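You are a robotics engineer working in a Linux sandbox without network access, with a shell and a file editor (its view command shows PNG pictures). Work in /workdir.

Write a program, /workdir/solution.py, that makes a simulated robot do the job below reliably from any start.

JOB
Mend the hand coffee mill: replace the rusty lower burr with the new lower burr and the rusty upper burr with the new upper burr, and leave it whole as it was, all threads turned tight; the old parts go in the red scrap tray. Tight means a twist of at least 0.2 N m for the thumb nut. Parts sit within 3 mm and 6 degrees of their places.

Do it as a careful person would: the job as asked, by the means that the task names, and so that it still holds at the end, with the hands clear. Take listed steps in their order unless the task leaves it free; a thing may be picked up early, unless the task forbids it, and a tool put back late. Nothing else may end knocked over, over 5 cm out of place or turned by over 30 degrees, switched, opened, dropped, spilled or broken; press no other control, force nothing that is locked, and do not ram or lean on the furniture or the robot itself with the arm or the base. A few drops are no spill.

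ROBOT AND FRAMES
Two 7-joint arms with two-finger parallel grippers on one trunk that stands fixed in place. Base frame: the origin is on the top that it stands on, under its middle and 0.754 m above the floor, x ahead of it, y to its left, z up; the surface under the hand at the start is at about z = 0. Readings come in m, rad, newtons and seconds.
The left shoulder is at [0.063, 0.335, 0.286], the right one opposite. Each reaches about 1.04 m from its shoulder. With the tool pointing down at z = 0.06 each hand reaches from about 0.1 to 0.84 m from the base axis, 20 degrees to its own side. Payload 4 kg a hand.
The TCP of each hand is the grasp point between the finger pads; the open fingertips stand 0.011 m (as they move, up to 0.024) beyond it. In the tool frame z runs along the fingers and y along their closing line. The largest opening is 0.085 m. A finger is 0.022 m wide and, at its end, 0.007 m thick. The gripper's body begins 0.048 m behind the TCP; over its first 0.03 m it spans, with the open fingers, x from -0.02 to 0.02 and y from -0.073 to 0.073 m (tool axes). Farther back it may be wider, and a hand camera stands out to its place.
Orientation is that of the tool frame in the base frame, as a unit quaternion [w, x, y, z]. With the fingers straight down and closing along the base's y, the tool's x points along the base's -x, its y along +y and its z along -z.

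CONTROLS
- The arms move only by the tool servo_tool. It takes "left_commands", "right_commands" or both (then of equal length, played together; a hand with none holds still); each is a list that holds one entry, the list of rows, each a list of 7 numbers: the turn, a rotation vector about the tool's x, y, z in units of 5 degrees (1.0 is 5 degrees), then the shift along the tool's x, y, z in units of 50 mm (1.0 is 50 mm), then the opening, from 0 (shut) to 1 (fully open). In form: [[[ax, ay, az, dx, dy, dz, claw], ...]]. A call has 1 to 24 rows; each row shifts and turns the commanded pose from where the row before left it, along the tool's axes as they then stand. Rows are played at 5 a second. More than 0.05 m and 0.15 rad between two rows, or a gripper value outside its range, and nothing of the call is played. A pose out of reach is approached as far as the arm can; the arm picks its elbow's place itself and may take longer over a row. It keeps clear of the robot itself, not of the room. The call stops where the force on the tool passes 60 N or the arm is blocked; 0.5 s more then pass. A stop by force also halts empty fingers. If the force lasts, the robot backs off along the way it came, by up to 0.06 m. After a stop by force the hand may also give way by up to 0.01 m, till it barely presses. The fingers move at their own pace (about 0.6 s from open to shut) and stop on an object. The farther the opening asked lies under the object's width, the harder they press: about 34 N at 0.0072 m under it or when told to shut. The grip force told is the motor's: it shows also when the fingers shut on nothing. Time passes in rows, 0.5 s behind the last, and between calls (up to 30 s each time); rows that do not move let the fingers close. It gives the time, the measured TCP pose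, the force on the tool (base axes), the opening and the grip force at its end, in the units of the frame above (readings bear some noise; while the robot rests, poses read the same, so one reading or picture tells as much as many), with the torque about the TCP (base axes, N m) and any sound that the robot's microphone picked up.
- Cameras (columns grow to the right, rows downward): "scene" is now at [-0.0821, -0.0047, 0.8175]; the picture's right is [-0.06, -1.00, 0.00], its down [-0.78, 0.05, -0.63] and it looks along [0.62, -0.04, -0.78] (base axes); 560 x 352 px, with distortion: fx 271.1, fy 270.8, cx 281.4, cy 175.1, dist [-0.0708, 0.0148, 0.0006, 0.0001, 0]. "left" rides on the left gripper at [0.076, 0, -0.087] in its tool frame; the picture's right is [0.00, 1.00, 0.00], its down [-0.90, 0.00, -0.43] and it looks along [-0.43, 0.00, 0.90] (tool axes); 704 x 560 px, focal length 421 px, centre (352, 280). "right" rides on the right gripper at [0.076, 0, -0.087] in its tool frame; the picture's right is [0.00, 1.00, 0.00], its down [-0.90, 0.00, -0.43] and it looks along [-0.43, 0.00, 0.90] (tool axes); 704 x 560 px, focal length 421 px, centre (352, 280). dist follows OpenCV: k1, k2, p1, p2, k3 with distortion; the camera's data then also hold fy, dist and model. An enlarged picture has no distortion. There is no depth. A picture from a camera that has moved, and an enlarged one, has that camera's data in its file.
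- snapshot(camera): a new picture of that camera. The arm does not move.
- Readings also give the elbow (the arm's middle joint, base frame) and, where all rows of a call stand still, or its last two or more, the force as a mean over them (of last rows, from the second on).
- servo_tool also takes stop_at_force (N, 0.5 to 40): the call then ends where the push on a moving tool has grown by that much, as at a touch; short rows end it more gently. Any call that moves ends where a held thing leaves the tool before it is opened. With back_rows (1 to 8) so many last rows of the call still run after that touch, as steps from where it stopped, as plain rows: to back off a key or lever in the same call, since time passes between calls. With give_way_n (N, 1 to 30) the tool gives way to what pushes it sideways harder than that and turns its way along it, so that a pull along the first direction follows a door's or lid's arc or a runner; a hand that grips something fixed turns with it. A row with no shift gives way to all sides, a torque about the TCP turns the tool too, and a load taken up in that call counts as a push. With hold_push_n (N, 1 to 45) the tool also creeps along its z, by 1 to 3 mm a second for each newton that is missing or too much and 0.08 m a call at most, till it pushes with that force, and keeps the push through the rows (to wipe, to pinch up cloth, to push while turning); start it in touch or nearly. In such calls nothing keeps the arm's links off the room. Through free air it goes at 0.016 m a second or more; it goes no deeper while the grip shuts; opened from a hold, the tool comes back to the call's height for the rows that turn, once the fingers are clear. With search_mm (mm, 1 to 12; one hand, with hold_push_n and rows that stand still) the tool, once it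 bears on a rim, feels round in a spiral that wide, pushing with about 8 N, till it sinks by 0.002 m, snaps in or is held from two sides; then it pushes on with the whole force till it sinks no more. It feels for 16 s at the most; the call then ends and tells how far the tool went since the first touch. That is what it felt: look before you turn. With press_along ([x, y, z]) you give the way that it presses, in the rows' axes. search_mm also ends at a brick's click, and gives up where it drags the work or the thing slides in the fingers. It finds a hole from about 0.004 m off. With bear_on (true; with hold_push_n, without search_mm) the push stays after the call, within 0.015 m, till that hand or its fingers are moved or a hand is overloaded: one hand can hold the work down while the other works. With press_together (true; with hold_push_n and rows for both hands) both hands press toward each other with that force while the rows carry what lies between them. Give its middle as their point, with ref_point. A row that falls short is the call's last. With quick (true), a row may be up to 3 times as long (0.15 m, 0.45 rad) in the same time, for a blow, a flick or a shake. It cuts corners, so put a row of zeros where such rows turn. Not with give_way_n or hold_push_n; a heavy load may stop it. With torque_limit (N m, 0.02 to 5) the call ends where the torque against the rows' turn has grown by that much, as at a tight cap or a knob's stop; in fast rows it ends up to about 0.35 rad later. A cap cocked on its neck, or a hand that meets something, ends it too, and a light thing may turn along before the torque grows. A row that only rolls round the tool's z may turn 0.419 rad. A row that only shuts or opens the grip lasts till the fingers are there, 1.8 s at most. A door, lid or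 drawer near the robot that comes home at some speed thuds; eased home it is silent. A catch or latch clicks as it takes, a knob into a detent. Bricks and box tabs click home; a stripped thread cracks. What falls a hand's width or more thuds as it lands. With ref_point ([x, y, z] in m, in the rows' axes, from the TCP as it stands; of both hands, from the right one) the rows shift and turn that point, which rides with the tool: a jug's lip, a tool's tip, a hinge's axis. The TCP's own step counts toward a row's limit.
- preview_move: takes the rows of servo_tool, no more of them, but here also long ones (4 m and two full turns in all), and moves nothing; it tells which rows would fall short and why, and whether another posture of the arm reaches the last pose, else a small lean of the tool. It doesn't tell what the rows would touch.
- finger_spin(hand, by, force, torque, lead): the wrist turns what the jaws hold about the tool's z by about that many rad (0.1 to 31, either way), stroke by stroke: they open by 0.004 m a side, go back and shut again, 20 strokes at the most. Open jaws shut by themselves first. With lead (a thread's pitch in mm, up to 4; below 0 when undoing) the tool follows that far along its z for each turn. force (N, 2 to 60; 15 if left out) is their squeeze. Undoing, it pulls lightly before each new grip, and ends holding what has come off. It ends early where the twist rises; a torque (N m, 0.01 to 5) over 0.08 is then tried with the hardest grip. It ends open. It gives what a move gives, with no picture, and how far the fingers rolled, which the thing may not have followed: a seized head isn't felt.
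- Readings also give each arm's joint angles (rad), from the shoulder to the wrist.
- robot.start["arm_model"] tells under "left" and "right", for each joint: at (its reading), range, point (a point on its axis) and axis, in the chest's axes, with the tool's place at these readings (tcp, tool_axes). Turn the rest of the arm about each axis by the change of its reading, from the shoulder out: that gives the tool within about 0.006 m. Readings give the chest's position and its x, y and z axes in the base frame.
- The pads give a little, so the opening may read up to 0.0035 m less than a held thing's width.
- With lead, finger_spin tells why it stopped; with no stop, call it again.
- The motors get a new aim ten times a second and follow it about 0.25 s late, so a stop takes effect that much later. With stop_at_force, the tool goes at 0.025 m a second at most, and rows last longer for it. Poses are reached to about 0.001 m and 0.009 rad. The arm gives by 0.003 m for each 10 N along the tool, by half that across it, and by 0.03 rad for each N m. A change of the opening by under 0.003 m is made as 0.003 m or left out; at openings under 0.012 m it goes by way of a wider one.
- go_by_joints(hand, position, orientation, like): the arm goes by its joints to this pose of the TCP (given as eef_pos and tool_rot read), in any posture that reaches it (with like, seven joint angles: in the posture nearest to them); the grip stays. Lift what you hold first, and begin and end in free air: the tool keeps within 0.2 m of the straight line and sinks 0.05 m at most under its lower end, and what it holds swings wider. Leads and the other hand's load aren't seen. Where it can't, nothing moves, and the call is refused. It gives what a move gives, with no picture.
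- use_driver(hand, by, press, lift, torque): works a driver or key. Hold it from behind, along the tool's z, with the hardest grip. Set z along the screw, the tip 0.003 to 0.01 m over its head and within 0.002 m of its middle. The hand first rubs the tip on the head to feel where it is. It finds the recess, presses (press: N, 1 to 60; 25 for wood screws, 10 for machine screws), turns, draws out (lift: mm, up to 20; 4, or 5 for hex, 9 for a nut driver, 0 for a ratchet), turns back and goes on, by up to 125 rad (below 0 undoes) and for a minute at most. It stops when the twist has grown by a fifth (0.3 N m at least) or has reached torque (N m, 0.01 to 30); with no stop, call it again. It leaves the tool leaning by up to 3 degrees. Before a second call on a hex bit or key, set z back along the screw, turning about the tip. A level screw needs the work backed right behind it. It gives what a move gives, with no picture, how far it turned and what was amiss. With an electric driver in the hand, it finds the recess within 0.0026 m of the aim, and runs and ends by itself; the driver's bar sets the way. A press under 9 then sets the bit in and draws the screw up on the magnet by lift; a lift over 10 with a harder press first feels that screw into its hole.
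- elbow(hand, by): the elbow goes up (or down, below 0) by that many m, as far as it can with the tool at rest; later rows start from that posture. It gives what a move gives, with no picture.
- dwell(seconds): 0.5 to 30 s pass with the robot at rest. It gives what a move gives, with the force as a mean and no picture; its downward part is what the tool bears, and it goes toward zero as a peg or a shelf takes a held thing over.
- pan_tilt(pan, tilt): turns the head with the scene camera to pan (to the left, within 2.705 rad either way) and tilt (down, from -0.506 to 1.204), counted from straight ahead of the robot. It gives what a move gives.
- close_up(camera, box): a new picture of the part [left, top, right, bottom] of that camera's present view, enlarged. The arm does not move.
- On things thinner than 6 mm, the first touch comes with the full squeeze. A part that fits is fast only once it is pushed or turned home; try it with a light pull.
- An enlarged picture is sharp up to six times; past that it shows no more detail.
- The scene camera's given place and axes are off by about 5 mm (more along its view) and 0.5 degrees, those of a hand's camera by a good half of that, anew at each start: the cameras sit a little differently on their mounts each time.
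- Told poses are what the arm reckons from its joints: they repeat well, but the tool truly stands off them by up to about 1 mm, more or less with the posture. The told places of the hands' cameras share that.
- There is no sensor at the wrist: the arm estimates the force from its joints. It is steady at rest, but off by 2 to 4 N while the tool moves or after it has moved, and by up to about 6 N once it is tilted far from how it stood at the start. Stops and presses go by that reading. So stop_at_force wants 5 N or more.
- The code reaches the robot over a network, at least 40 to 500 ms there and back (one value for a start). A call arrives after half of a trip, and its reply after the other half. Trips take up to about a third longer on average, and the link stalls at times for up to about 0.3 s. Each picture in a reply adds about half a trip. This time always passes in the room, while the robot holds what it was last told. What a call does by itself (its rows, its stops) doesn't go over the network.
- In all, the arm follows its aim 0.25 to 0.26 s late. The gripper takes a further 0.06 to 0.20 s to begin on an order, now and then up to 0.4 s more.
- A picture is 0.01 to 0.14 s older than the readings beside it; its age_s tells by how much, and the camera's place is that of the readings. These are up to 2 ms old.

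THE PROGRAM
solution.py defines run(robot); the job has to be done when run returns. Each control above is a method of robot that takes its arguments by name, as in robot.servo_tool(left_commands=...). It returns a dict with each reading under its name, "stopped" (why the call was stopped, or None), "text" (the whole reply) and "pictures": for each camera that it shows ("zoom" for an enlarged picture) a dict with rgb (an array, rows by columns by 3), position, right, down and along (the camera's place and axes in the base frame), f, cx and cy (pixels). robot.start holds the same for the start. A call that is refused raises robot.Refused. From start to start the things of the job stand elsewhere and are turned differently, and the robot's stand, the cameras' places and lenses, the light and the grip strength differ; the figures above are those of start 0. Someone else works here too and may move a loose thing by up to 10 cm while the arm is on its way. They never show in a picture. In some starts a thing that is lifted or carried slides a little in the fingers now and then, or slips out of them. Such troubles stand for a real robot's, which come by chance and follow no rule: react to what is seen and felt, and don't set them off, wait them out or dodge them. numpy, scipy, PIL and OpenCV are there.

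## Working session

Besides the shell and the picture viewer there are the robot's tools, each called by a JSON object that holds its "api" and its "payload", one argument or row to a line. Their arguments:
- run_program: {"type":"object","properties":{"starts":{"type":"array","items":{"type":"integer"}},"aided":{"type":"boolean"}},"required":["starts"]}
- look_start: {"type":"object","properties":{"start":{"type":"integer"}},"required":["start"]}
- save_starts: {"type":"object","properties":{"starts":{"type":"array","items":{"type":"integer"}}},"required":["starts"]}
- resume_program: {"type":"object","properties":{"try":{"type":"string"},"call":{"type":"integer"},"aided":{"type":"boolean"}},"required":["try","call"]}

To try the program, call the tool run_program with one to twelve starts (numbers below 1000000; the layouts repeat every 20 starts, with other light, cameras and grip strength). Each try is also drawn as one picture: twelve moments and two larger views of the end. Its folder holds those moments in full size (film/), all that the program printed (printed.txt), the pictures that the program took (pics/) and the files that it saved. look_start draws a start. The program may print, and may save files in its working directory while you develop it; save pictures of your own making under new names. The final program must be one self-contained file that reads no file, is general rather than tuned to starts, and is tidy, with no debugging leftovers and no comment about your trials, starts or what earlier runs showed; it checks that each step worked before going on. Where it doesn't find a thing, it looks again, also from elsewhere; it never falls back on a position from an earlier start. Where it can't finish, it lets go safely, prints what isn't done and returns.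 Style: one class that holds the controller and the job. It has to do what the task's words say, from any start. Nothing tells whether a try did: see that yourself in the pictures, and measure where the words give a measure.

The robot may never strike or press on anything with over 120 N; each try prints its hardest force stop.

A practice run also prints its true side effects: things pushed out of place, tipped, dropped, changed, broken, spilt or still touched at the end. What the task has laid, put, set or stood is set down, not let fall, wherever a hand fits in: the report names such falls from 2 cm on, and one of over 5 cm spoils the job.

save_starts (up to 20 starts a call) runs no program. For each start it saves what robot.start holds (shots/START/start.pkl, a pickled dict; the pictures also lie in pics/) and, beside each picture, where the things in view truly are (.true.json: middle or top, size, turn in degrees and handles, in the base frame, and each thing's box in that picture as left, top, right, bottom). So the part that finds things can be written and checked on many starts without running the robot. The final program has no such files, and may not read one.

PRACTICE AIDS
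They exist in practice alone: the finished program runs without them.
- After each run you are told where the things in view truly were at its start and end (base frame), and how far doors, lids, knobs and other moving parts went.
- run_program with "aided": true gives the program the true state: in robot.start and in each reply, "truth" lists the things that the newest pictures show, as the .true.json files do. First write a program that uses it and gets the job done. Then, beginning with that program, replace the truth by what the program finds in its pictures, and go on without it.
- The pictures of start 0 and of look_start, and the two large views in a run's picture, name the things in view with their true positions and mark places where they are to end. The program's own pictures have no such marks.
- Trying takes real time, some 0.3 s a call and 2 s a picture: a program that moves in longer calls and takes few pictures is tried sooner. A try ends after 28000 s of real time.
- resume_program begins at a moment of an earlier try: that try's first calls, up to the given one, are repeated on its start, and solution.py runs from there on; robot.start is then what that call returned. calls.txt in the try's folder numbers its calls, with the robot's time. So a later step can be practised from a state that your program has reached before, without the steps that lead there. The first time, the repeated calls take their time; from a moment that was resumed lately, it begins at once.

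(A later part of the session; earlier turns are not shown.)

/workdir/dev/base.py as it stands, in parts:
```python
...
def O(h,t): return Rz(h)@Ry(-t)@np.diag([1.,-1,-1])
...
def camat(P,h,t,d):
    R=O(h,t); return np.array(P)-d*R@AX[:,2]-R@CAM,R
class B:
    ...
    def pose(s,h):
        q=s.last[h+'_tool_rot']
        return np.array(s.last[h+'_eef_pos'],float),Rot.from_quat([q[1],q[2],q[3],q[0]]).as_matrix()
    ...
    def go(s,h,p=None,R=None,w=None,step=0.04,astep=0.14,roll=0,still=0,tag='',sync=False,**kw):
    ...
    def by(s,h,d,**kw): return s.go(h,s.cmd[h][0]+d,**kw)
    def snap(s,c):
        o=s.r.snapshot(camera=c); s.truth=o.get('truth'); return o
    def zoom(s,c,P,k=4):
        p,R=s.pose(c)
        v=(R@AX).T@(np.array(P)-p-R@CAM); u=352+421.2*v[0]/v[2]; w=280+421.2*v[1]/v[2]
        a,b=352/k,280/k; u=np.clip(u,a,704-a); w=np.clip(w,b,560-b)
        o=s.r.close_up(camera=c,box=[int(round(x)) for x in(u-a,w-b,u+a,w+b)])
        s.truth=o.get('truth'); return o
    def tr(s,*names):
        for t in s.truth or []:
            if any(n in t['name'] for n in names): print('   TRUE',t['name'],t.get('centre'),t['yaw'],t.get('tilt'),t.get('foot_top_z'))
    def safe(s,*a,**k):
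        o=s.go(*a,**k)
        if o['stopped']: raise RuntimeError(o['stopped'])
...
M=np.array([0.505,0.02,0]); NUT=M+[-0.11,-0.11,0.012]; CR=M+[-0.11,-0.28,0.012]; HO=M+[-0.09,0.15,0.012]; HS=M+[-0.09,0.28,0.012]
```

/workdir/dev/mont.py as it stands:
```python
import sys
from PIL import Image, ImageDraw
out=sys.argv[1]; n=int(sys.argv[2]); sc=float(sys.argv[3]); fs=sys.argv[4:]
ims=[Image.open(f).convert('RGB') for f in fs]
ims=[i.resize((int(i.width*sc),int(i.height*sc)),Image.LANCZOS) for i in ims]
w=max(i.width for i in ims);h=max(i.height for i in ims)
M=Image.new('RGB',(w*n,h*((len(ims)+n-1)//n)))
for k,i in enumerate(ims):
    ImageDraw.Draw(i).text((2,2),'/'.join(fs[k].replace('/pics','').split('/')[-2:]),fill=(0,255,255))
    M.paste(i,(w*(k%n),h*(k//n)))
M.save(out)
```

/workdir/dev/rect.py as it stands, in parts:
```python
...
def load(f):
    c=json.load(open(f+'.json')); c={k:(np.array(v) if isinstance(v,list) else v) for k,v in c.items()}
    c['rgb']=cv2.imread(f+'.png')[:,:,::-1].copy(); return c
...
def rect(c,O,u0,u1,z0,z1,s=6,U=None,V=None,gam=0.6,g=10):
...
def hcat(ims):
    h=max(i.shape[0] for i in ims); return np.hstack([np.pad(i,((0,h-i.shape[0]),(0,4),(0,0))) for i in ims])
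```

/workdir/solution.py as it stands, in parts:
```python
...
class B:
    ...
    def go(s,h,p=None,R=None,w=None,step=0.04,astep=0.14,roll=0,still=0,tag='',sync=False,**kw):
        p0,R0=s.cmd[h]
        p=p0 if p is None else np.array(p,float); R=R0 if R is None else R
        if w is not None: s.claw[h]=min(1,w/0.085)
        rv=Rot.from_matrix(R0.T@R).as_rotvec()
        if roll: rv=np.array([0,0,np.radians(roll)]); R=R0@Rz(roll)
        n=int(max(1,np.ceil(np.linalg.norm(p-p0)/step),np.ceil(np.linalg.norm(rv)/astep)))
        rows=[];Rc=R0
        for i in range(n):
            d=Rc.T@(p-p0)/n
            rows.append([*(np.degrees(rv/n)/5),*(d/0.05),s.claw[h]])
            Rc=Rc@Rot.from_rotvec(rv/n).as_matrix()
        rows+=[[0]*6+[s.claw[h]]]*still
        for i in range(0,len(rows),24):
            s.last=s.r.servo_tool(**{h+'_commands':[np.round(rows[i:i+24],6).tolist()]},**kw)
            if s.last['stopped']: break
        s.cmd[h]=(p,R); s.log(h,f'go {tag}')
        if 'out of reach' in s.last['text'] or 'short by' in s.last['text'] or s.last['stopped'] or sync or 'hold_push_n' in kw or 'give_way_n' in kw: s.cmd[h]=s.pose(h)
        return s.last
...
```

View /tmp/a.png

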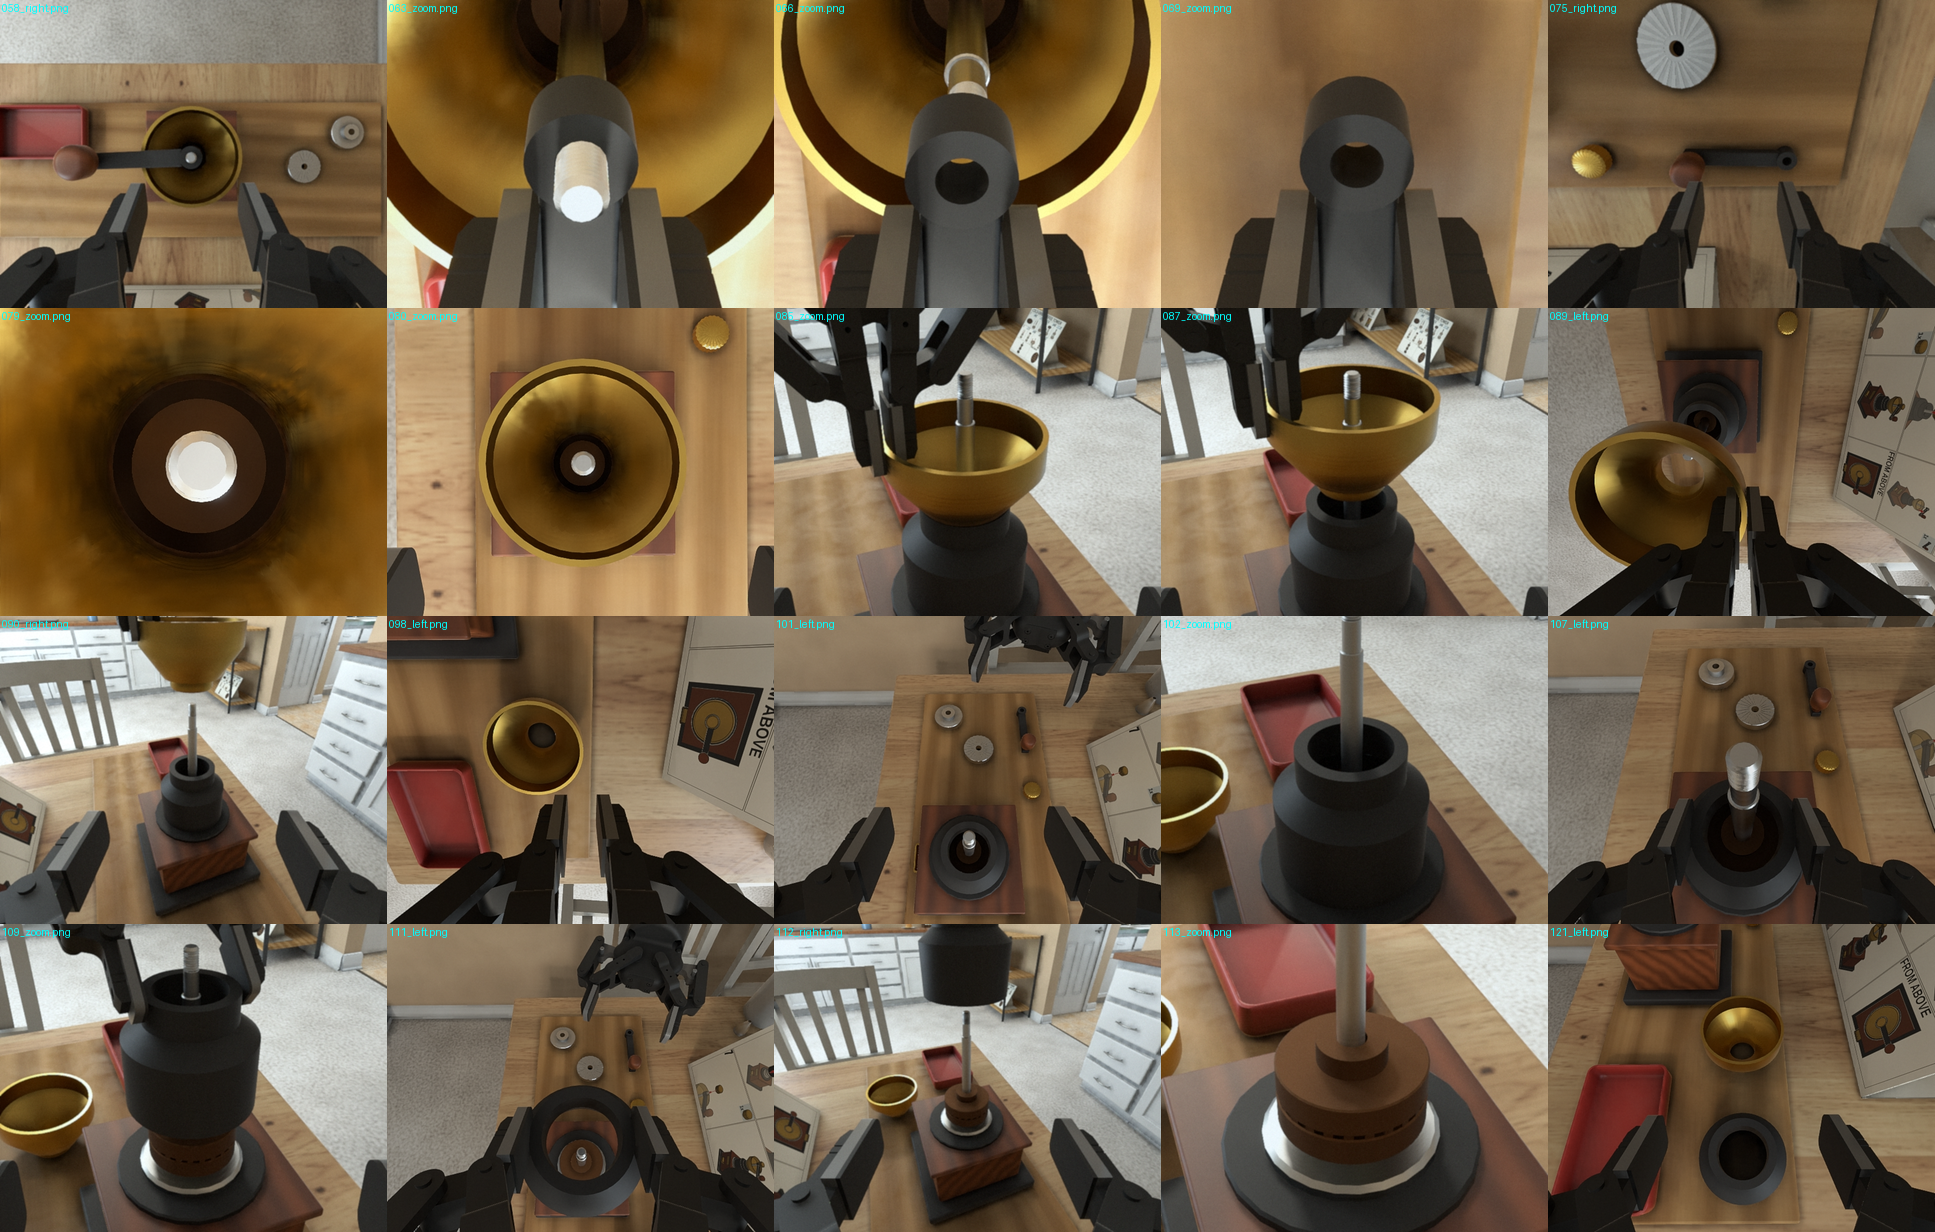

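View /tmp/b.png

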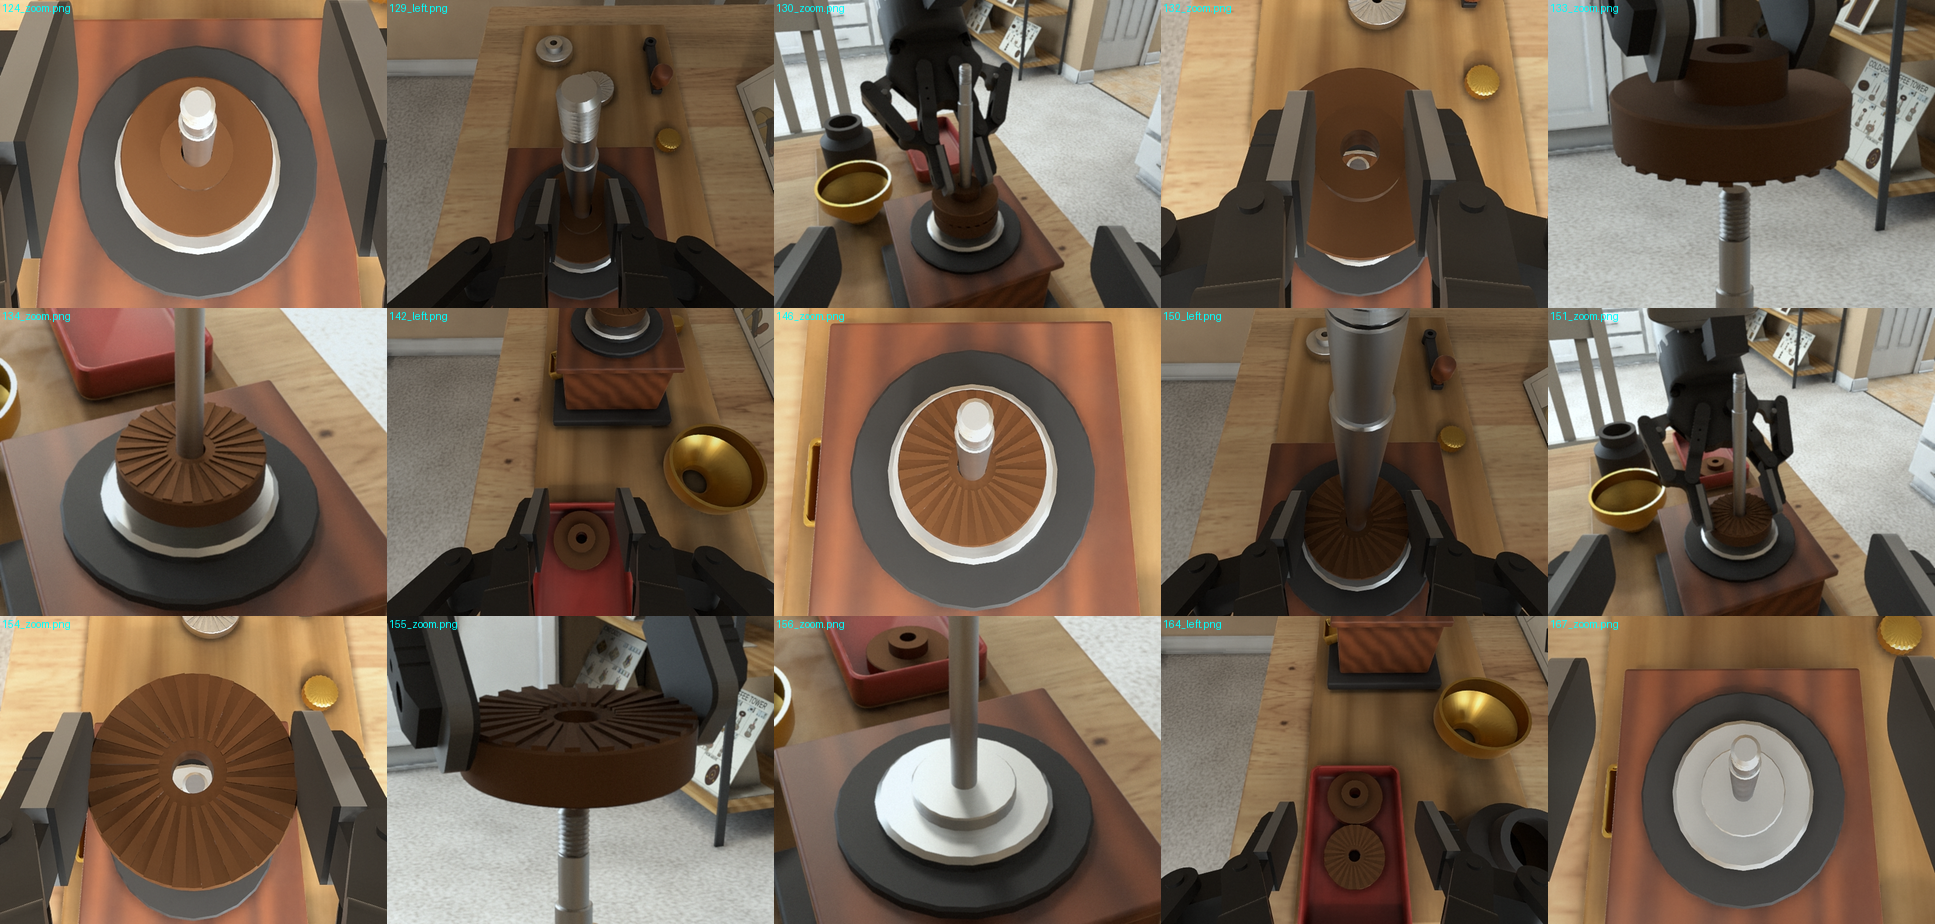

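```bash
cd /workdir; cat > /tmp/m.py <<'E'
import sys; sys.path.insert(0,'/workdir/dev')
from rect import *
p='/workdir/runs/006_start0/pics/'
top=dict(U=[1,0,0],V=[0,1,0],g=5)
r1=hcat([rect(load(p+'154_zoom'),[0.506,0.02,0.2705],-15,15,-15,15,14,**top),
 rect(load(p+'132_zoom'),[0.505,0.02,0.282],-15,15,-15,15,14,**top),
 rect(load(p+'069_zoom'),[0.395,-0.261,0.040],-15,15,-15,15,14,**top),
 rect(load(p+'079_zoom'),[0.505,0.02,0.25],-10,10,-10,10,21,**top)])
r2=hcat([rect(load(p+'167_zoom'),[0.505,0.02,0.104],-70,70,-70,70,4,U=[1,0,0],V=[0,1,0]),
 rect(load(p+'111_left'),[0.505,0.022,0.337],-35,35,-35,35,8,**top),
 rect(load(p+'080_zoom'),[0.505,0.02,0.218],-50,50,-50,50,5.6,**top)])
r3=hcat([rect(load(p+'090_right'),[0.505,0.022,0],-50,50,220,310,5,g=5),rect(load(p+'133_zoom'),[0.505,0.02,0],-35,35,220,290,7,g=5),rect(load(p+'156_zoom'),[0.505,0.02,0],-55,55,70,150,7,g=5)])
w=max(r.shape[1] for r in (r1,r2,r3))
cv2.imwrite('/tmp/a.png',np.vstack([np.pad(r,((0,0),(0,w-r.shape[1]),(0,0))) for r in (r1,r2,r3)]))
E
python3 /tmp/m.py
cat dev/base.py > solution.py; cat >> solution.py <<'E'
def run(robot):
    try: job(robot)
    except RuntimeError as e: print('ABORT',e); robot.snapshot(camera='left'); robot.snapshot(camera='right')
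def job(robot):
    b=B(robot); h='right'; L='left'
    def down(a,z,name,step=0.002,F=6):
        for i in range(3):
            p=b.cmd[a][0].copy(); p[2]=z
            o=b.go(a,p,step=step,stop_at_force=F,tag='down')
            if not o['stopped'] or b.pose(a)[0][2]<z+0.004: return
            b.go(a,still=2,hold_push_n=6,search_mm=4,press_along=(b.cmd[a][1].T@-Z).tolist(),tag='search')
            b.zoom(a,[*M[:2],b.pose(a)[0][2]-0.01],2); b.tr(name,'base')
        raise RuntimeError('stuck')
    b.go(L,*camat(M+0.2*Z,-80,80,0.3),w=0.085)
    R=O(70,50)
    for name,P,zg,zb,w,dz,err in(('new lower',[0.486,-0.175,0.012],0.1245,0.116,0.072,0,[0.002,0.001,0]),('new upper',[0.545,-0.25,0.012],0.151,0.129,0.045,0.004,[-0.001,0.0005,0])):
        g=-R@(G+[0,0,dz]); P=np.array(P)+(zg-zb)*Z
        b.go(h,[*P[:2],0.28],R,w=w); b.go(h,P+g+0.07*Z); b.zoom(h,P,2)
        b.go(h,P+g+0.02*Z); b.go(h,P+g,stop_at_force=8)
        b.go(h,w=0); b.zoom(h,P,2)
        b.go(h,[*(P+g)[:2],0.3]); b.go(h,M+g+(zg-zb+0.27)*Z); b.go(h,M+g+err+(zg-zb+0.254)*Z); b.zoom(h,M+0.27*Z,2); b.tr(name)
        down(h,g[2]+zg-zb+0.21,name)
        b.go(h,b.cmd[h][0]*[1,1,0]+(g[2]+zg+0.004)*Z,stop_at_force=12)
        b.by(h,-0.008*Z,step=0.001,stop_at_force=5)
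        b.go(h,w=w); b.by(h,0.16*Z); b.zoom(h,M+0.14*Z,3); b.tr(name,'base')
    b.go(h,*camat(M+0.17*Z,70,80,0.28),w=0.085)
    R=O(-90,50); g=-R@G; P=HS+[0.0005,0.001,0.063]
    b.go(L,[*P[:2],0.3],R,w=0.08); b.go(L,P+g+0.08*Z); b.zoom(L,P,1.5); b.go(L,P+g+0.02*Z); b.safe(L,P+g,stop_at_force=8); b.go(L,w=0)
    b.go(L,P*[1,1,0]+g+0.335*Z); b.go(L,M+g+0.335*Z+[0.002,0.001,0]); b.snap(L); b.tr('housing'); b.by(L,-0.11*Z)
    b.by(L,-0.045*Z,stop_at_force=6); down(L,g[2]+0.166,'housing')
    b.go(L,w=0.08); b.by(L,0.12*Z); b.zoom(L,M+0.17*Z,2); b.tr('housing','base')
    d=np.array([-0.0428,0,0])
    b.go(L,HO+d+0.3*Z,O(-90,0),w=0.016); b.go(L,HO+d+0.09*Z); b.safe(L,HO+d+0.065*Z,stop_at_force=8); b.go(L,w=0)
    b.go(L,HO+d+0.32*Z); b.go(L,M+d+[0.002,0.001,0.33]); b.by(L,-0.08*Z);  b.snap(L); b.tr('hopper'); down(L,0.228,'hopper')
    b.go(L,w=0.016); b.by(L,0.08*Z); b.snap(L); b.tr('housing','base','hopper')
    b.go(L,*camat(M+0.24*Z,-80,80,0.3),w=0.085)
    g=np.array([0,0.021,0])
    b.go(h,CR+g+0.3*Z,O(0,0),w=0.04); b.go(h,CR+g+0.06*Z,O(-90,0)); b.go(h,CR+g+0.0262*Z,stop_at_force=8); b.go(h,w=0)
    b.go(h,CR+g+0.28*Z); b.go(h,M+g+0.29*Z); b.go(h,M+g+[0.001,0.001,0.28]); b.zoom(h,M+0.26*Z,3); b.tr('crank')
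    down(h,0.2495,'crank')
    b.go(h,w=0.04); b.by(h,0.06*Z); b.snap(h); b.tr('crank','base')
    b.go(h,NUT+0.3*Z,O(0,0)); b.go(h,NUT+[0.0005,0,0.05]); b.zoom(h,NUT+0.01*Z,2.5); b.go(h,NUT+[0.0005,0,0.0285],stop_at_force=8); b.go(h,w=0); b.zoom(h,NUT+0.01*Z,2.5)
    b.go(h,NUT+0.29*Z); b.go(h,M+0.30*Z,O(110,0)); b.go(h,M+[0.001,0,0.282],O(190,0)); b.zoom(h,M+0.26*Z,2.5); b.tr('nut','crank')
    down(h,0.2695,'nut')
    for i in range(7):
        o=b.go(h,b.cmd[h][0]-0.001*Z,roll=300,astep=0.41,tag='tighten',torque_limit=0.35)
        b.zoom(L,M+0.24*Z,6); b.tr('nut','crank','base')
        if o['stopped']:
            o=b.go(h,roll=20,astep=0.04,tag='tighten2',torque_limit=0.5)
            b.zoom(L,M+0.24*Z,6); b.tr('nut','crank','base')
            if i>3: break
        b.go(h,w=0.042,still=2,tag='open')
        hd=np.degrees(np.arctan2(b.cmd[h][1][1,0],b.cmd[h][1][0,0]))
        b.go(h,roll=-((190-hd)%360),astep=0.41,tag='back')
        b.go(h,w=0)
    b.go(h,w=0.042,still=2,tag='open'); b.by(h,0.06*Z); b.snap(h); b.tr('')
E
```

```text
(no output)
```

View /tmp/a.png

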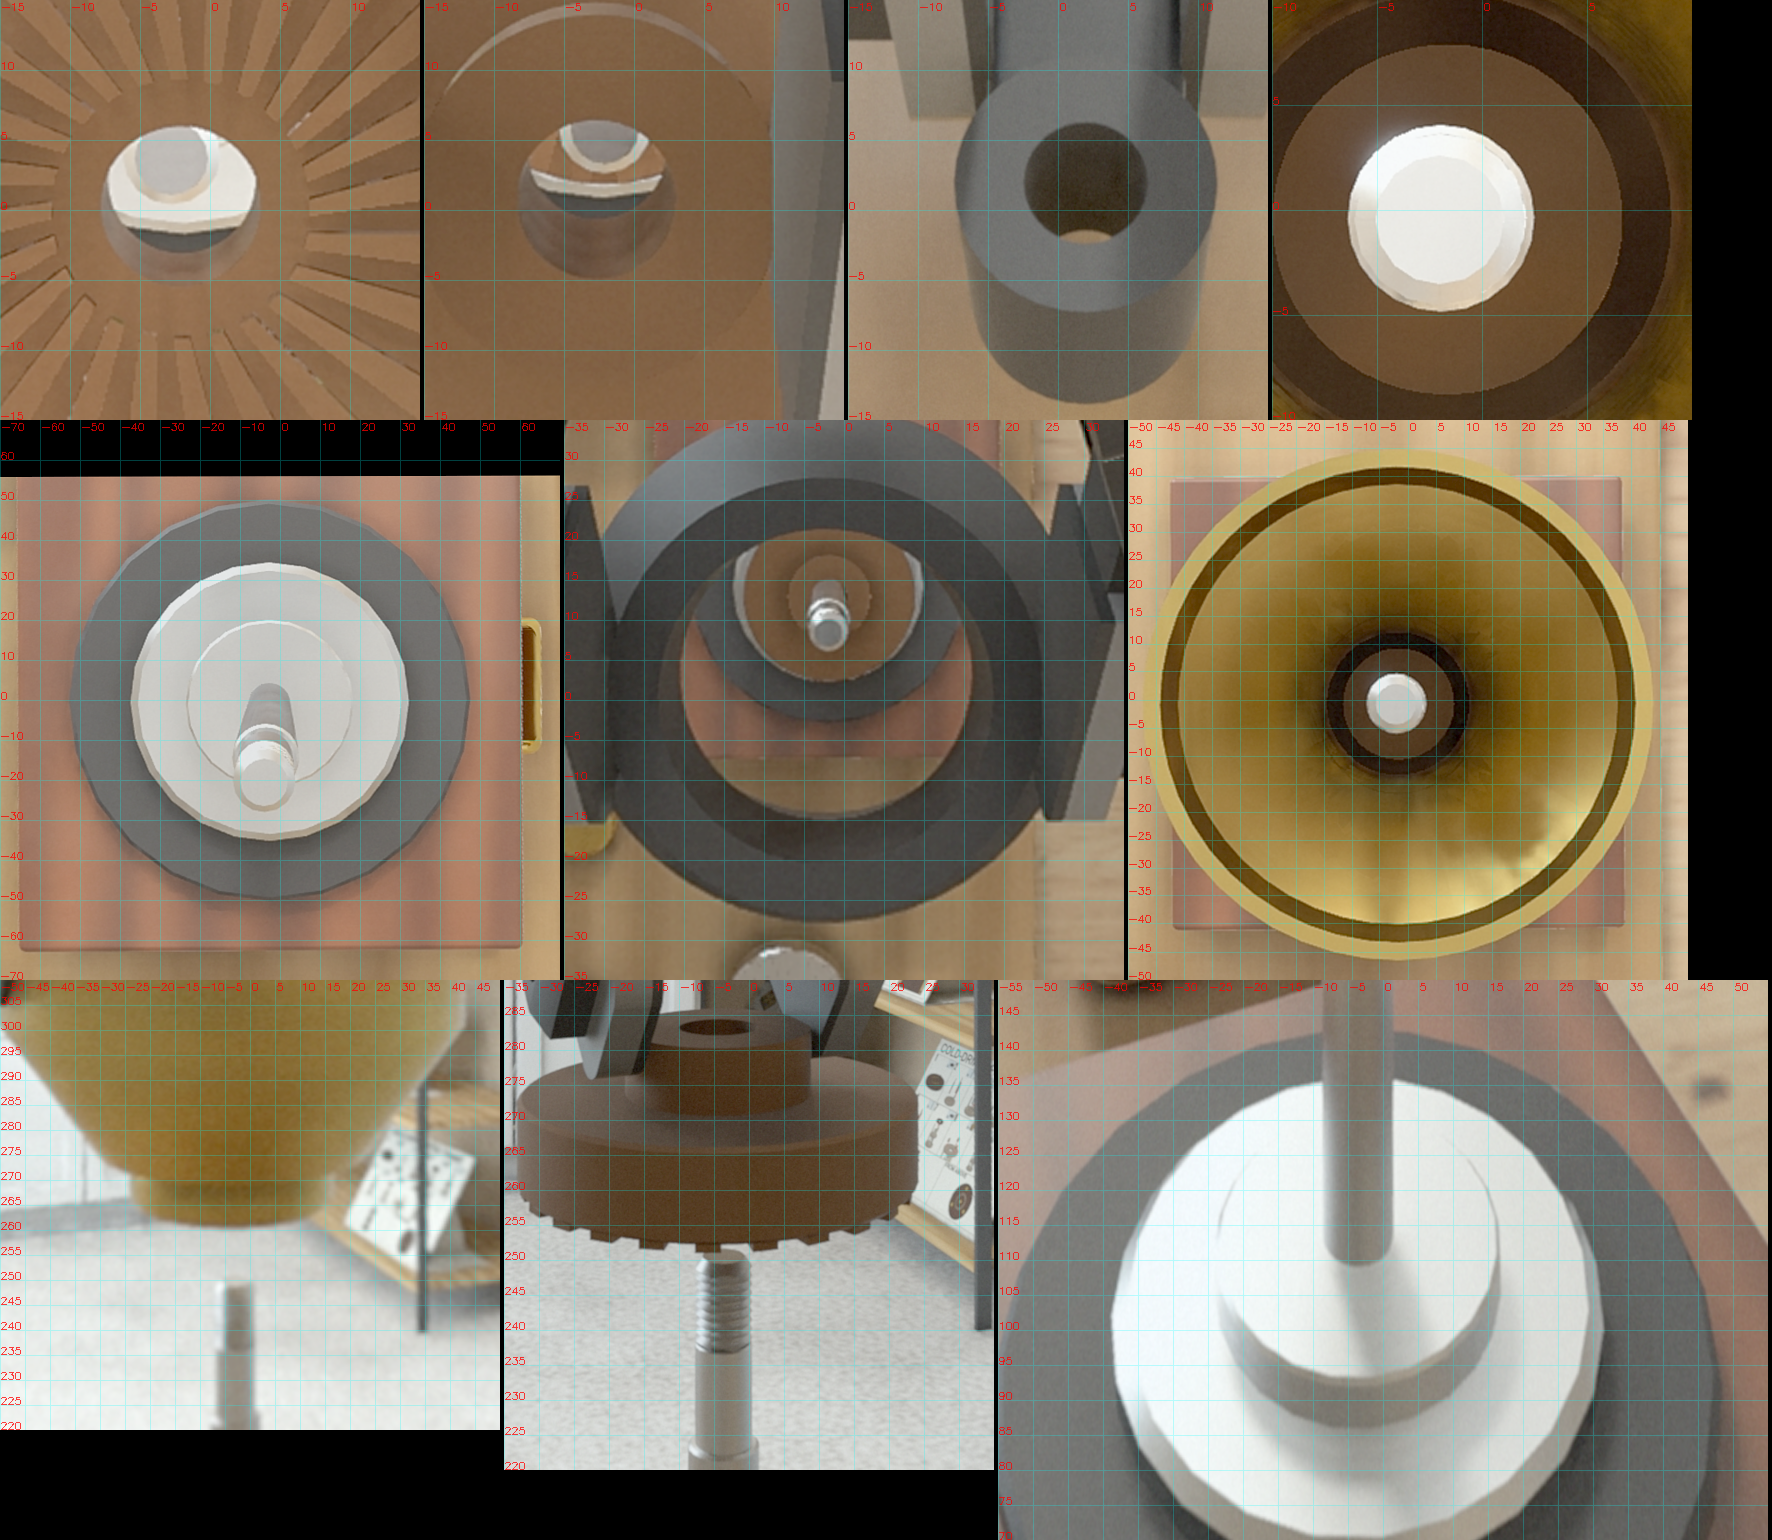

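{"api": "resume_program", "payload": {
  "try": "006_start0",
  "call": 136,
  "aided": true
}}

```text
start 0: the program ran to its end; ended at 406 s after 43 calls; force stops 0; side effects: none; picture: runs/007_start0/film.png
truly, at the start (base frame, m): new lower burr middle [0.486, -0.175, 0.019], turned 176.0 degrees; new upper burr middle [0.545, -0.25, 0.023], turned 90.0 degrees; burr housing middle [0.505, 0.02, 0.139], turned 90.0 degrees; bean hopper middle [0.505, 0.02, 0.191], turned 90.0 degrees; mill crank middle [0.505, 0.064, 0.246], turned 90.0 degrees; thumb nut middle [0.505, 0.02, 0.247], turned 90.0 degrees; rusty upper burr middle [0.505, 0.02, 0.14], turned 90.0 degrees; mill scrap top [0.545, 0.275, 0.016], turned 90.0 degrees; coffee mill leaflet middle [0.175, 0.02, 0.133], turned 90.0 degrees; coffee mill base middle [0.508, 0.02, 0.131], turned 90.0 degrees
truly, at the end (base frame, m): new lower burr middle [0.506, 0.02, 0.123], turned 176.0 degrees; new upper burr middle [0.545, -0.251, 0.023], turned 93.0 degrees; burr housing middle [0.416, 0.301, 0.047], turned 93.0 degrees; bean hopper middle [0.415, 0.171, 0.039], turned 92.0 degrees; mill crank middle [0.396, -0.217, 0.033], turned 90.0 degrees; thumb nut middle [0.396, -0.09, 0.021], turned 24.0 degrees; rusty lower burr middle [0.544, 0.298, 0.023], turned 91.0 degrees; rusty upper burr middle [0.544, 0.236, 0.027], turned 90.0 degrees; mill scrap top [0.545, 0.277, 0.016], turned 90.0 degrees; coffee mill base middle [0.508, 0.02, 0.131], turned 90.0 degrees; oak work board middle [0.48, 0.02, 0.006], turned 90.0 degrees; red scrap tray middle [0.545, 0.277, 0.025], turned 90.0 degrees; coffee mill leaflet middle [0.175, 0.02, 0.133], turned 90.0 degrees
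0.012, 0.034]
r go down t 359.5 rt 179 p [0.5016, 0.0104, 0.2736] e [ 0.9 -1.1 25.8] [0.1 0.1 0. ] F [0.3, -2.8, -4.5] T [0.65, -0.17, 0.1] w 0.0 g 26.9 j [-0.5, 0.7, -1.3, 1.9, 0.5, 0.3, 0.3] ["stopped in row 12 (right hand): the force on the tool changed by as much as was asked; the commanded pose now lies on the row's line, as far along as the tool got"]
r go search t 371.0 rt 225 p [0.5027, 0.0215, 0.2662] e [ 1.1 11.1 -7.4] [ 0.8 -0.8  1.2] F [1.7, -0.1, -5.9] T [0.71, -0.28, 0.12] w 0.0 g 27.6 j [-0.5, 0.8, -1.3, 1.9, 0.5, 0.2, 0.4] ['the right tool went since the first touch: [0.0009, 0.011, -0.0075]', 'stopped in row 3 (right hand): it sank and bears again, or is held from two sides; the commanded pose is now the measured one']
   TRUE new upper burr [0.545, -0.251, 0.023] 93.0 0 [0.012, 0.034]
   TRUE coffee mill base [0.508, 0.02, 0.131] 90.0 0 [0.012, 0.25]
r go down t 373.6 rt 236 p [0.5028, 0.0224, 0.2653] e [ 0.1  0.9 17.5] [0. 0. 0.] F [-0.5, -1.2, -3.9] T [0.78, -0.39, 0.01] w 0.0 g 27.7 j [-0.5, 0.8, -1.3, 1.9, 0.5, 0.2, 0.4] ["stopped in row 4 (right hand): the force on the tool changed by as much as was asked; the commanded pose now lies on the row's line, as far along as the tool got"]
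r go search t 391.1 rt 309 p [0.5015, 0.0297, 0.2596] e [-1.3  7.3 -5.7] [ 0.  -0.2 -0.1] F [1.9, -0.7, 0.9] T [0.61, -0.3, 0.17] w 0.0 g 27.3 j [-0.4, 0.7, -1.2, 1.9, 0.5, 0.2, 0.3] ['the right tool went since the first touch: [-0.0013, 0.0073, -0.0055]']
   TRUE new upper burr [0.545, -0.251, 0.023] 93.0 0 [0.012, 0.034]
   TRUE coffee mill base [0.508, 0.02, 0.131] 90.0 0 [0.012, 0.25]
r go down t 393.2 rt 318 p [0.5016, 0.0302, 0.2593] e [ 0.1  0.5 11.5] [ 0.1 -0.1  0. ] F [1.6, -1.6, -5.2] T [0.88, -0.27, 0.26] w 0.0 g 28.3 j [-0.4, 0.7, -1.2, 1.9, 0.5, 0.2, 0.3] ["stopped in row 2 (right hand): the force on the tool changed by as much as was asked; the commanded pose now lies on the row's line, as far along as the tool got"]
r go search t 403.4 rt 359 p [0.5043, 0.0361, 0.2537] e [ 2.7  5.9 -5.6] [-0.7  0.3  2. ] F [0.1, -2.9, -3.8] T [0.78, -0.35, 0.12] w 0.0 g 27.5 j [-0.4, 0.8, -1.2, 1.9, 0.5, 0.2, 0.4] ['the right tool went since the first touch: [0.0028, 0.0057, -0.0053]', 'stopped in row 3 (right hand): it sank and bears again, or is held from two sides; the commanded pose is now the measured one']
   TRUE new upper burr [0.545, -0.251, 0.023] 93.0 0 [0.012, 0.034]
   TRUE coffee mill base [0.508, 0.02, 0.131] 90.0 0 [0.012, 0.25]
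ABORT stuck
```

```bash
cd /workdir; sed -e 's/ T \[[^]]*\]//' -e 's/the force on the tool changed.*/FORCE/' runs/007_start0/printed.txt | cut -c1-280 | head -32; cd runs/007_start0/pics;  python3 /workdir/dev/mont.py /tmp/a.png 4 0.5 $(ls *.png | sed -n 1,8p)
```

```text
l go  t 291.0 rt 3 p [0.4748, 0.1883, 0.2847] e [-0.3 -1.1  0.8] [ 0.  -0.2  0.5] F [-2.4, 1.9, -1.0] w 0.0853 g 0.0 j [-0.3, 0.7, 0.2, 2.0, -1.3, 1.6, 2.7] []
r go  t 292.9 rt 6 p [0.4858, -0.175, 0.2798] e [-0.2  0.  -0.2] [-0.2 -0.  -0.1] F [0.5, -1.6, -5.6] w 0.0724 g 0.0 j [-1.1, 1.0, -1.7, 2.0, 0.5, 0.6, 0.6] []
r go  t 295.0 rt 8 p [0.483, -0.1808, 0.1036] e [-0.8  0.3 -0.2] [-0. -0.  0.] F [1.3, -0.8, -4.7] w 0.0724 g 0.0 j [-0.9, 1.2, -1.2, 2.2, 0.8, 0.2, 0.7] []
r go  t 297.1 rt 12 p [0.4837, -0.1806, 0.0533] e [-0.1  0.5 -0.5] [-0. -0.  0.] F [0.6, -2.3, -5.1] w 0.0724 g 0.0 j [-0.9, 1.2, -1.0, 2.2, 0.9, 0.1, 0.7] []
r go  t 298.8 rt 14 p [0.4833, -0.1805, 0.0332] e [-0.5  0.6 -0.6] [-0.   0.  -0.1] F [1.0, -1.2, -4.5] w 0.0724 g 0.1 j [-0.9, 1.2, -1.0, 2.2, 0.9, 0.0, 0.7] []
r go  t 300.9 rt 21 p [0.4831, -0.1806, 0.0335] e [-0.7  0.5 -0.3] [-0.   0.  -0.1] F [1.2, -1.6, -4.6] w 0.056 g 33.0 j [-0.9, 1.2, -1.0, 2.2, 0.9, 0.0, 0.7] []
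r go  t 304.7 rt 33 p [0.4846, -0.1817, 0.2993] e [ 0.8 -0.6 -0.7] [-0.1  0.  -0. ] F [2.1, -2.4, -6.7] w 0.056 g 34.4 j [-1.1, 1.0, -1.7, 2.0, 0.5, 0.7, 0.6] []
r go  t 306.7 rt 36 p [0.5029, 0.0145, 0.2902] e [ 0.1  0.6 -1.6] [-0.2  0.2  0.1] F [0.1, -2.5, -7.5] w 0.056 g 33.4 j [-0.5, 0.7, -1.3, 1.9, 0.5, 0.3, 0.3] []
r go  t 308.6 rt 40 p [0.5056, 0.0148, 0.2752] e [ 0.8 -0.1 -0.6] [-0.2  0.  -0. ] F [2.1, -2.0, -7.7] w 0.056 g 34.1 j [-0.5, 0.7, -1.3, 1.9, 0.5, 0.3, 0.3] []
   TRUE new lower burr [0.509, 0.021, 0.261] 176.0 0 [0.254, 0.267]
r go down t 311.3 rt 47 p [0.5042, 0.015, 0.27] e [-0.6  0.1 38.2] [-0.3  0.2 -0.1] F [0.8, -2.4, -5.9] w 0.056 g 33.8 j [-0.5, 0.7, -1.3, 1.9, 0.5, 0.3, 0.3] ["stopped in row 5 (right hand): FORCE
r go search t 320.3 rt 82 p [0.5022, 0.0138, 0.1902] e [ -2.   -1.2 -79.8] [ 0.9 -1.  -0.1] F [0.0, -1.6, -7.9] w 0.056 g 34.2 j [-0.4, 0.8, -1.0, 2.0, 0.6, -0.0, 0.4] ['the right tool went since the first touch: [-0.0022, -0.0013, -0.08]']
   TRUE new lower burr [0.506, 0.02, 0.176] 176.0 1 [0.169, 0.183]
   TRUE coffee mill base [0.508, 0.02, 0.131] 90.0 0 [0.012, 0.25]
r go down t 326.2 rt 105 p [0.502, 0.0142, 0.231] e [-0.2  0.4 -0.8] [0. 0. 0.] F [1.6, -1.5, -9.4] w 0.056 g 34.2 j [-0.4, 0.8, -1.2, 2.0, 0.6, 0.1, 0.3] []
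r go  t 330.8 rt 124 p [0.5018, 0.0143, 0.1406] e [-0.4  0.5 -1.2] [0. 0. 0.] F [1.2, -2.9, -7.4] w 0.056 g 33.5 j [-0.3, 0.9, -0.9, 2.1, 0.6, -0.2, 0.4] []
r go  t 333.2 rt 133 p [0.5021, 0.0141, 0.1371] e [-0.1  0.3  3.3] [0. 0. 0.] F [0.9, -1.9, -4.4] w 0.056 g 34.1 j [-0.3, 0.9, -0.9, 2.1, 0.6, -0.2, 0.4] ["stopped in row 7 (right hand): FORCE
r go  t 334.5 rt 137 p [0.5024, 0.0143, 0.1373] e [0.3 0.2 0.2] [0. 0. 0.] F [1.9, -1.5, -3.7] w 0.0724 g 0.0 j [-0.3, 0.9, -0.9, 2.1, 0.6, -0.2, 0.4] []
r go  t 337.2 rt 140 p [0.5016, 0.0139, 0.2959] e [-0.5 -0.2 -1.2] [0. 0. 0.] F [1.4, -2.2, -6.7] w 0.0724 g 0.0 j [-0.5, 0.7, -1.3, 1.9, 0.5, 0.3, 0.3] []
   TRUE new lower burr [0.506, 0.02, 0.123] 176.0 0 [0.116, 0.129]
   TRUE coffee mill base [0.508, 0.02, 0.131] 90.0 0 [0.012, 0.25]
r go  t 341.0 rt 145 p [0.5439, -0.2503, 0.279] e [-1.1 -0.3 -1. ] [ 0.3 -0.  -0.3] F [0.5, -2.9, -5.3] w 0.0456 g 0.1 j [-1.1, 1.1, -1.6, 1.8, 0.5, 0.8, 0.8] []
r go  t 343.1 rt 147 p [0.5402, -0.2588, 0.1177] e [-1.5  0.2 -2.1] [ 0.3  0.  -0.3] F [2.7, -2.1, -5.9] w 0.0456 g 0.0 j [-1.1, 1.3, -1.4, 1.9, 0.7, 0.6, 0.9] []
r go  t 345.2 rt 150 p [0.5405, -0.259, 0.0677] e [-1.2 -0.  -2.1] [ 0.3  0.  -0.3] F [0.7, -2.6, -3.7] w 0.0456 g 0.0 j [-1.1, 1.4, -1.3, 1.9, 0.8, 0.5, 0.9] []
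r go  t 347.0 rt 152 p [0.5403, -0.2592, 0.048] e [-1.4 -0.2 -1.8] [ 0.2  0.  -0.4] F [1.6, -1.4, -5.1] w 0.0456 g 0.0 j [-1.1, 1.4, -1.2, 1.9, 0.8, 0.5, 0.9] []
r go  t 348.6 rt 156 p [0.5405, -0.2591, 0.0489] e [-1.2 -0.1 -0.9] [ 0.3 -0.  -0.3] F [1.8, -1.7, -2.0] w 0.0256 g 33.6 j [-1.1, 1.4, -1.2, 1.9, 0.8, 0.5, 0.9] []
r go  t 350.9 rt 165 p [0.5402, -0.2593, 0.1832] e [  -1.5   -0.3 -116.8] [-0.  -0.  -0.4] F [1.1, -2.4, -5.3] w 0.0 g 27.3 j [-1.1, 1.2, -1.5, 1.9, 0.6, 0.7, 0.8] ['stopped in row 4 (right hand): the held thing left the tool; the commanded pose is now the measured one']
r go  t 354.2 rt 170 p [0.5019, 0.0103, 0.3071] e [ 0.2 -0.7 -0.7] [0.1 0.1 0. ] F [1.8, -1.2, -4.4] w 0.0 g 27.5 j [-0.5, 0.7, -1.4, 1.9, 0.5, 0.4, 0.3] []
r go  t 355.3 rt 171 p [0.501, 0.0107, 0.2911] e [ 0.3 -0.8 -0.7] [0.1 0.1 0. ] F [1.3, -1.1, -5.4] w 0.0 g 27.3 j [-0.5, 0.7, -1.3, 1.9, 0.5, 0.3, 0.3] []
   TRUE new upper burr [0.545, -0.251, 0.023] 93.0 0 [0.012, 0.034]
r go down t 359.5 rt 179 p [0.5016, 0.0104, 0.2736] e [ 0.9 -1.1 25.8] [0.1 0.1 0. ] F [0.3, -2.8, -4.5] w 0.0 g 26.9 j [-0.5, 0.7, -1.3, 1.9, 0.5, 0.3, 0.3] ["stopped in row 12 (right hand): FORCE
r go search t 371.0 rt 225 p [0.5027, 0.0215, 0.2662] e [ 1.1 11.1 -7.4] [ 0.8 -0.8  1.2] F [1.7, -0.1, -5.9] w 0.0 g 27.6 j [-0.5, 0.8, -1.3, 1.9, 0.5, 0.2, 0.4] ['the right tool went since the first touch: [0.0009, 0.011, -0.0075]', 'stopped in row 3 (right hand): it sank and b
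```

View /tmp/a.png

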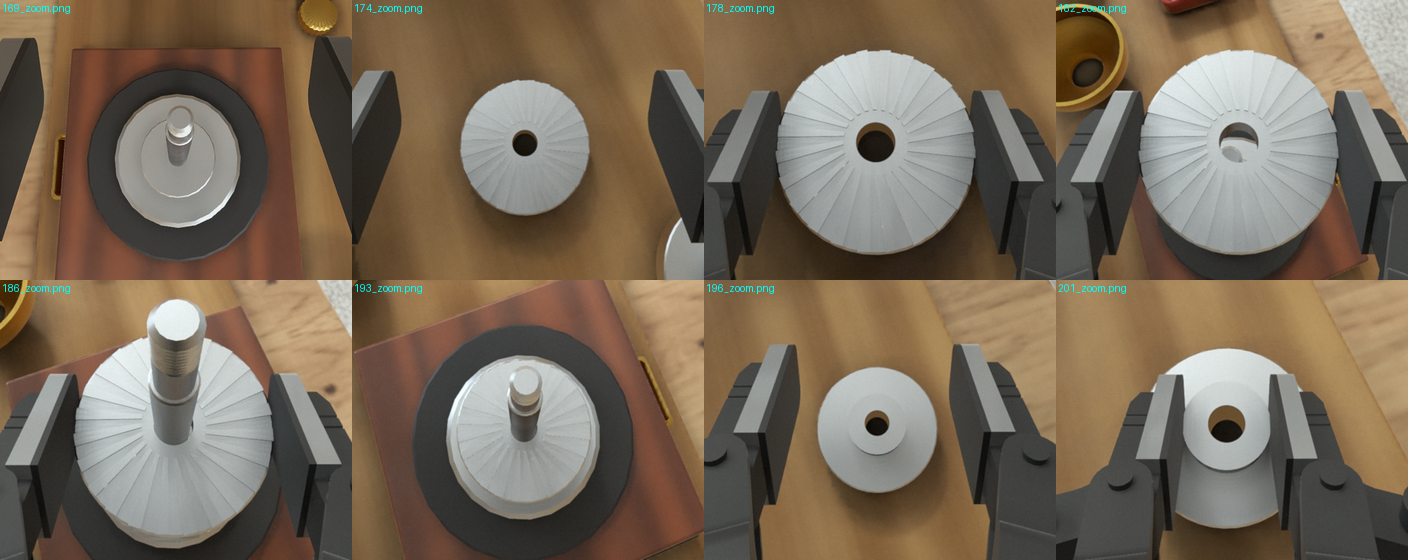

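```bash
cd /workdir; python3 - <<'E'
s=open('solution.py').read()
s=s.replace("""        b.go(h,w=0); b.zoom(h,P,2)
""","""        for k in range(3):
            b.go(h,w=0)
            for dzz in (0.01,0.02,0.04):
                o=b.by(h,dzz*Z,step=0.005,tag='lift'); b.zoom(h,P+0.03*Z,2); b.tr(name)
                if o['stopped']: break
            if not o['stopped']: break
            b.go(h,w=w); b.go(h,P+g,stop_at_force=8)
""")
s=s.replace("""            p=b.cmd[a][0].copy(); p[2]=z
""","""            p=b.cmd[a][0].copy(); p[2]=z
            if b.pose(a)[0][2]<z+0.003: return
""")
s=s.replace("[0.002,0.001,0]),('new upper'","[0.0,0.0,0]),('new upper'")
s=s.replace("""        if 'out of reach' in""","""        if 'left the tool' in s.last['text'] and tag!='lift': raise RuntimeError('lost')
        if 'out of reach' in""")
open('solution.py','w').write(s)
E
```

```text
(no output)
```

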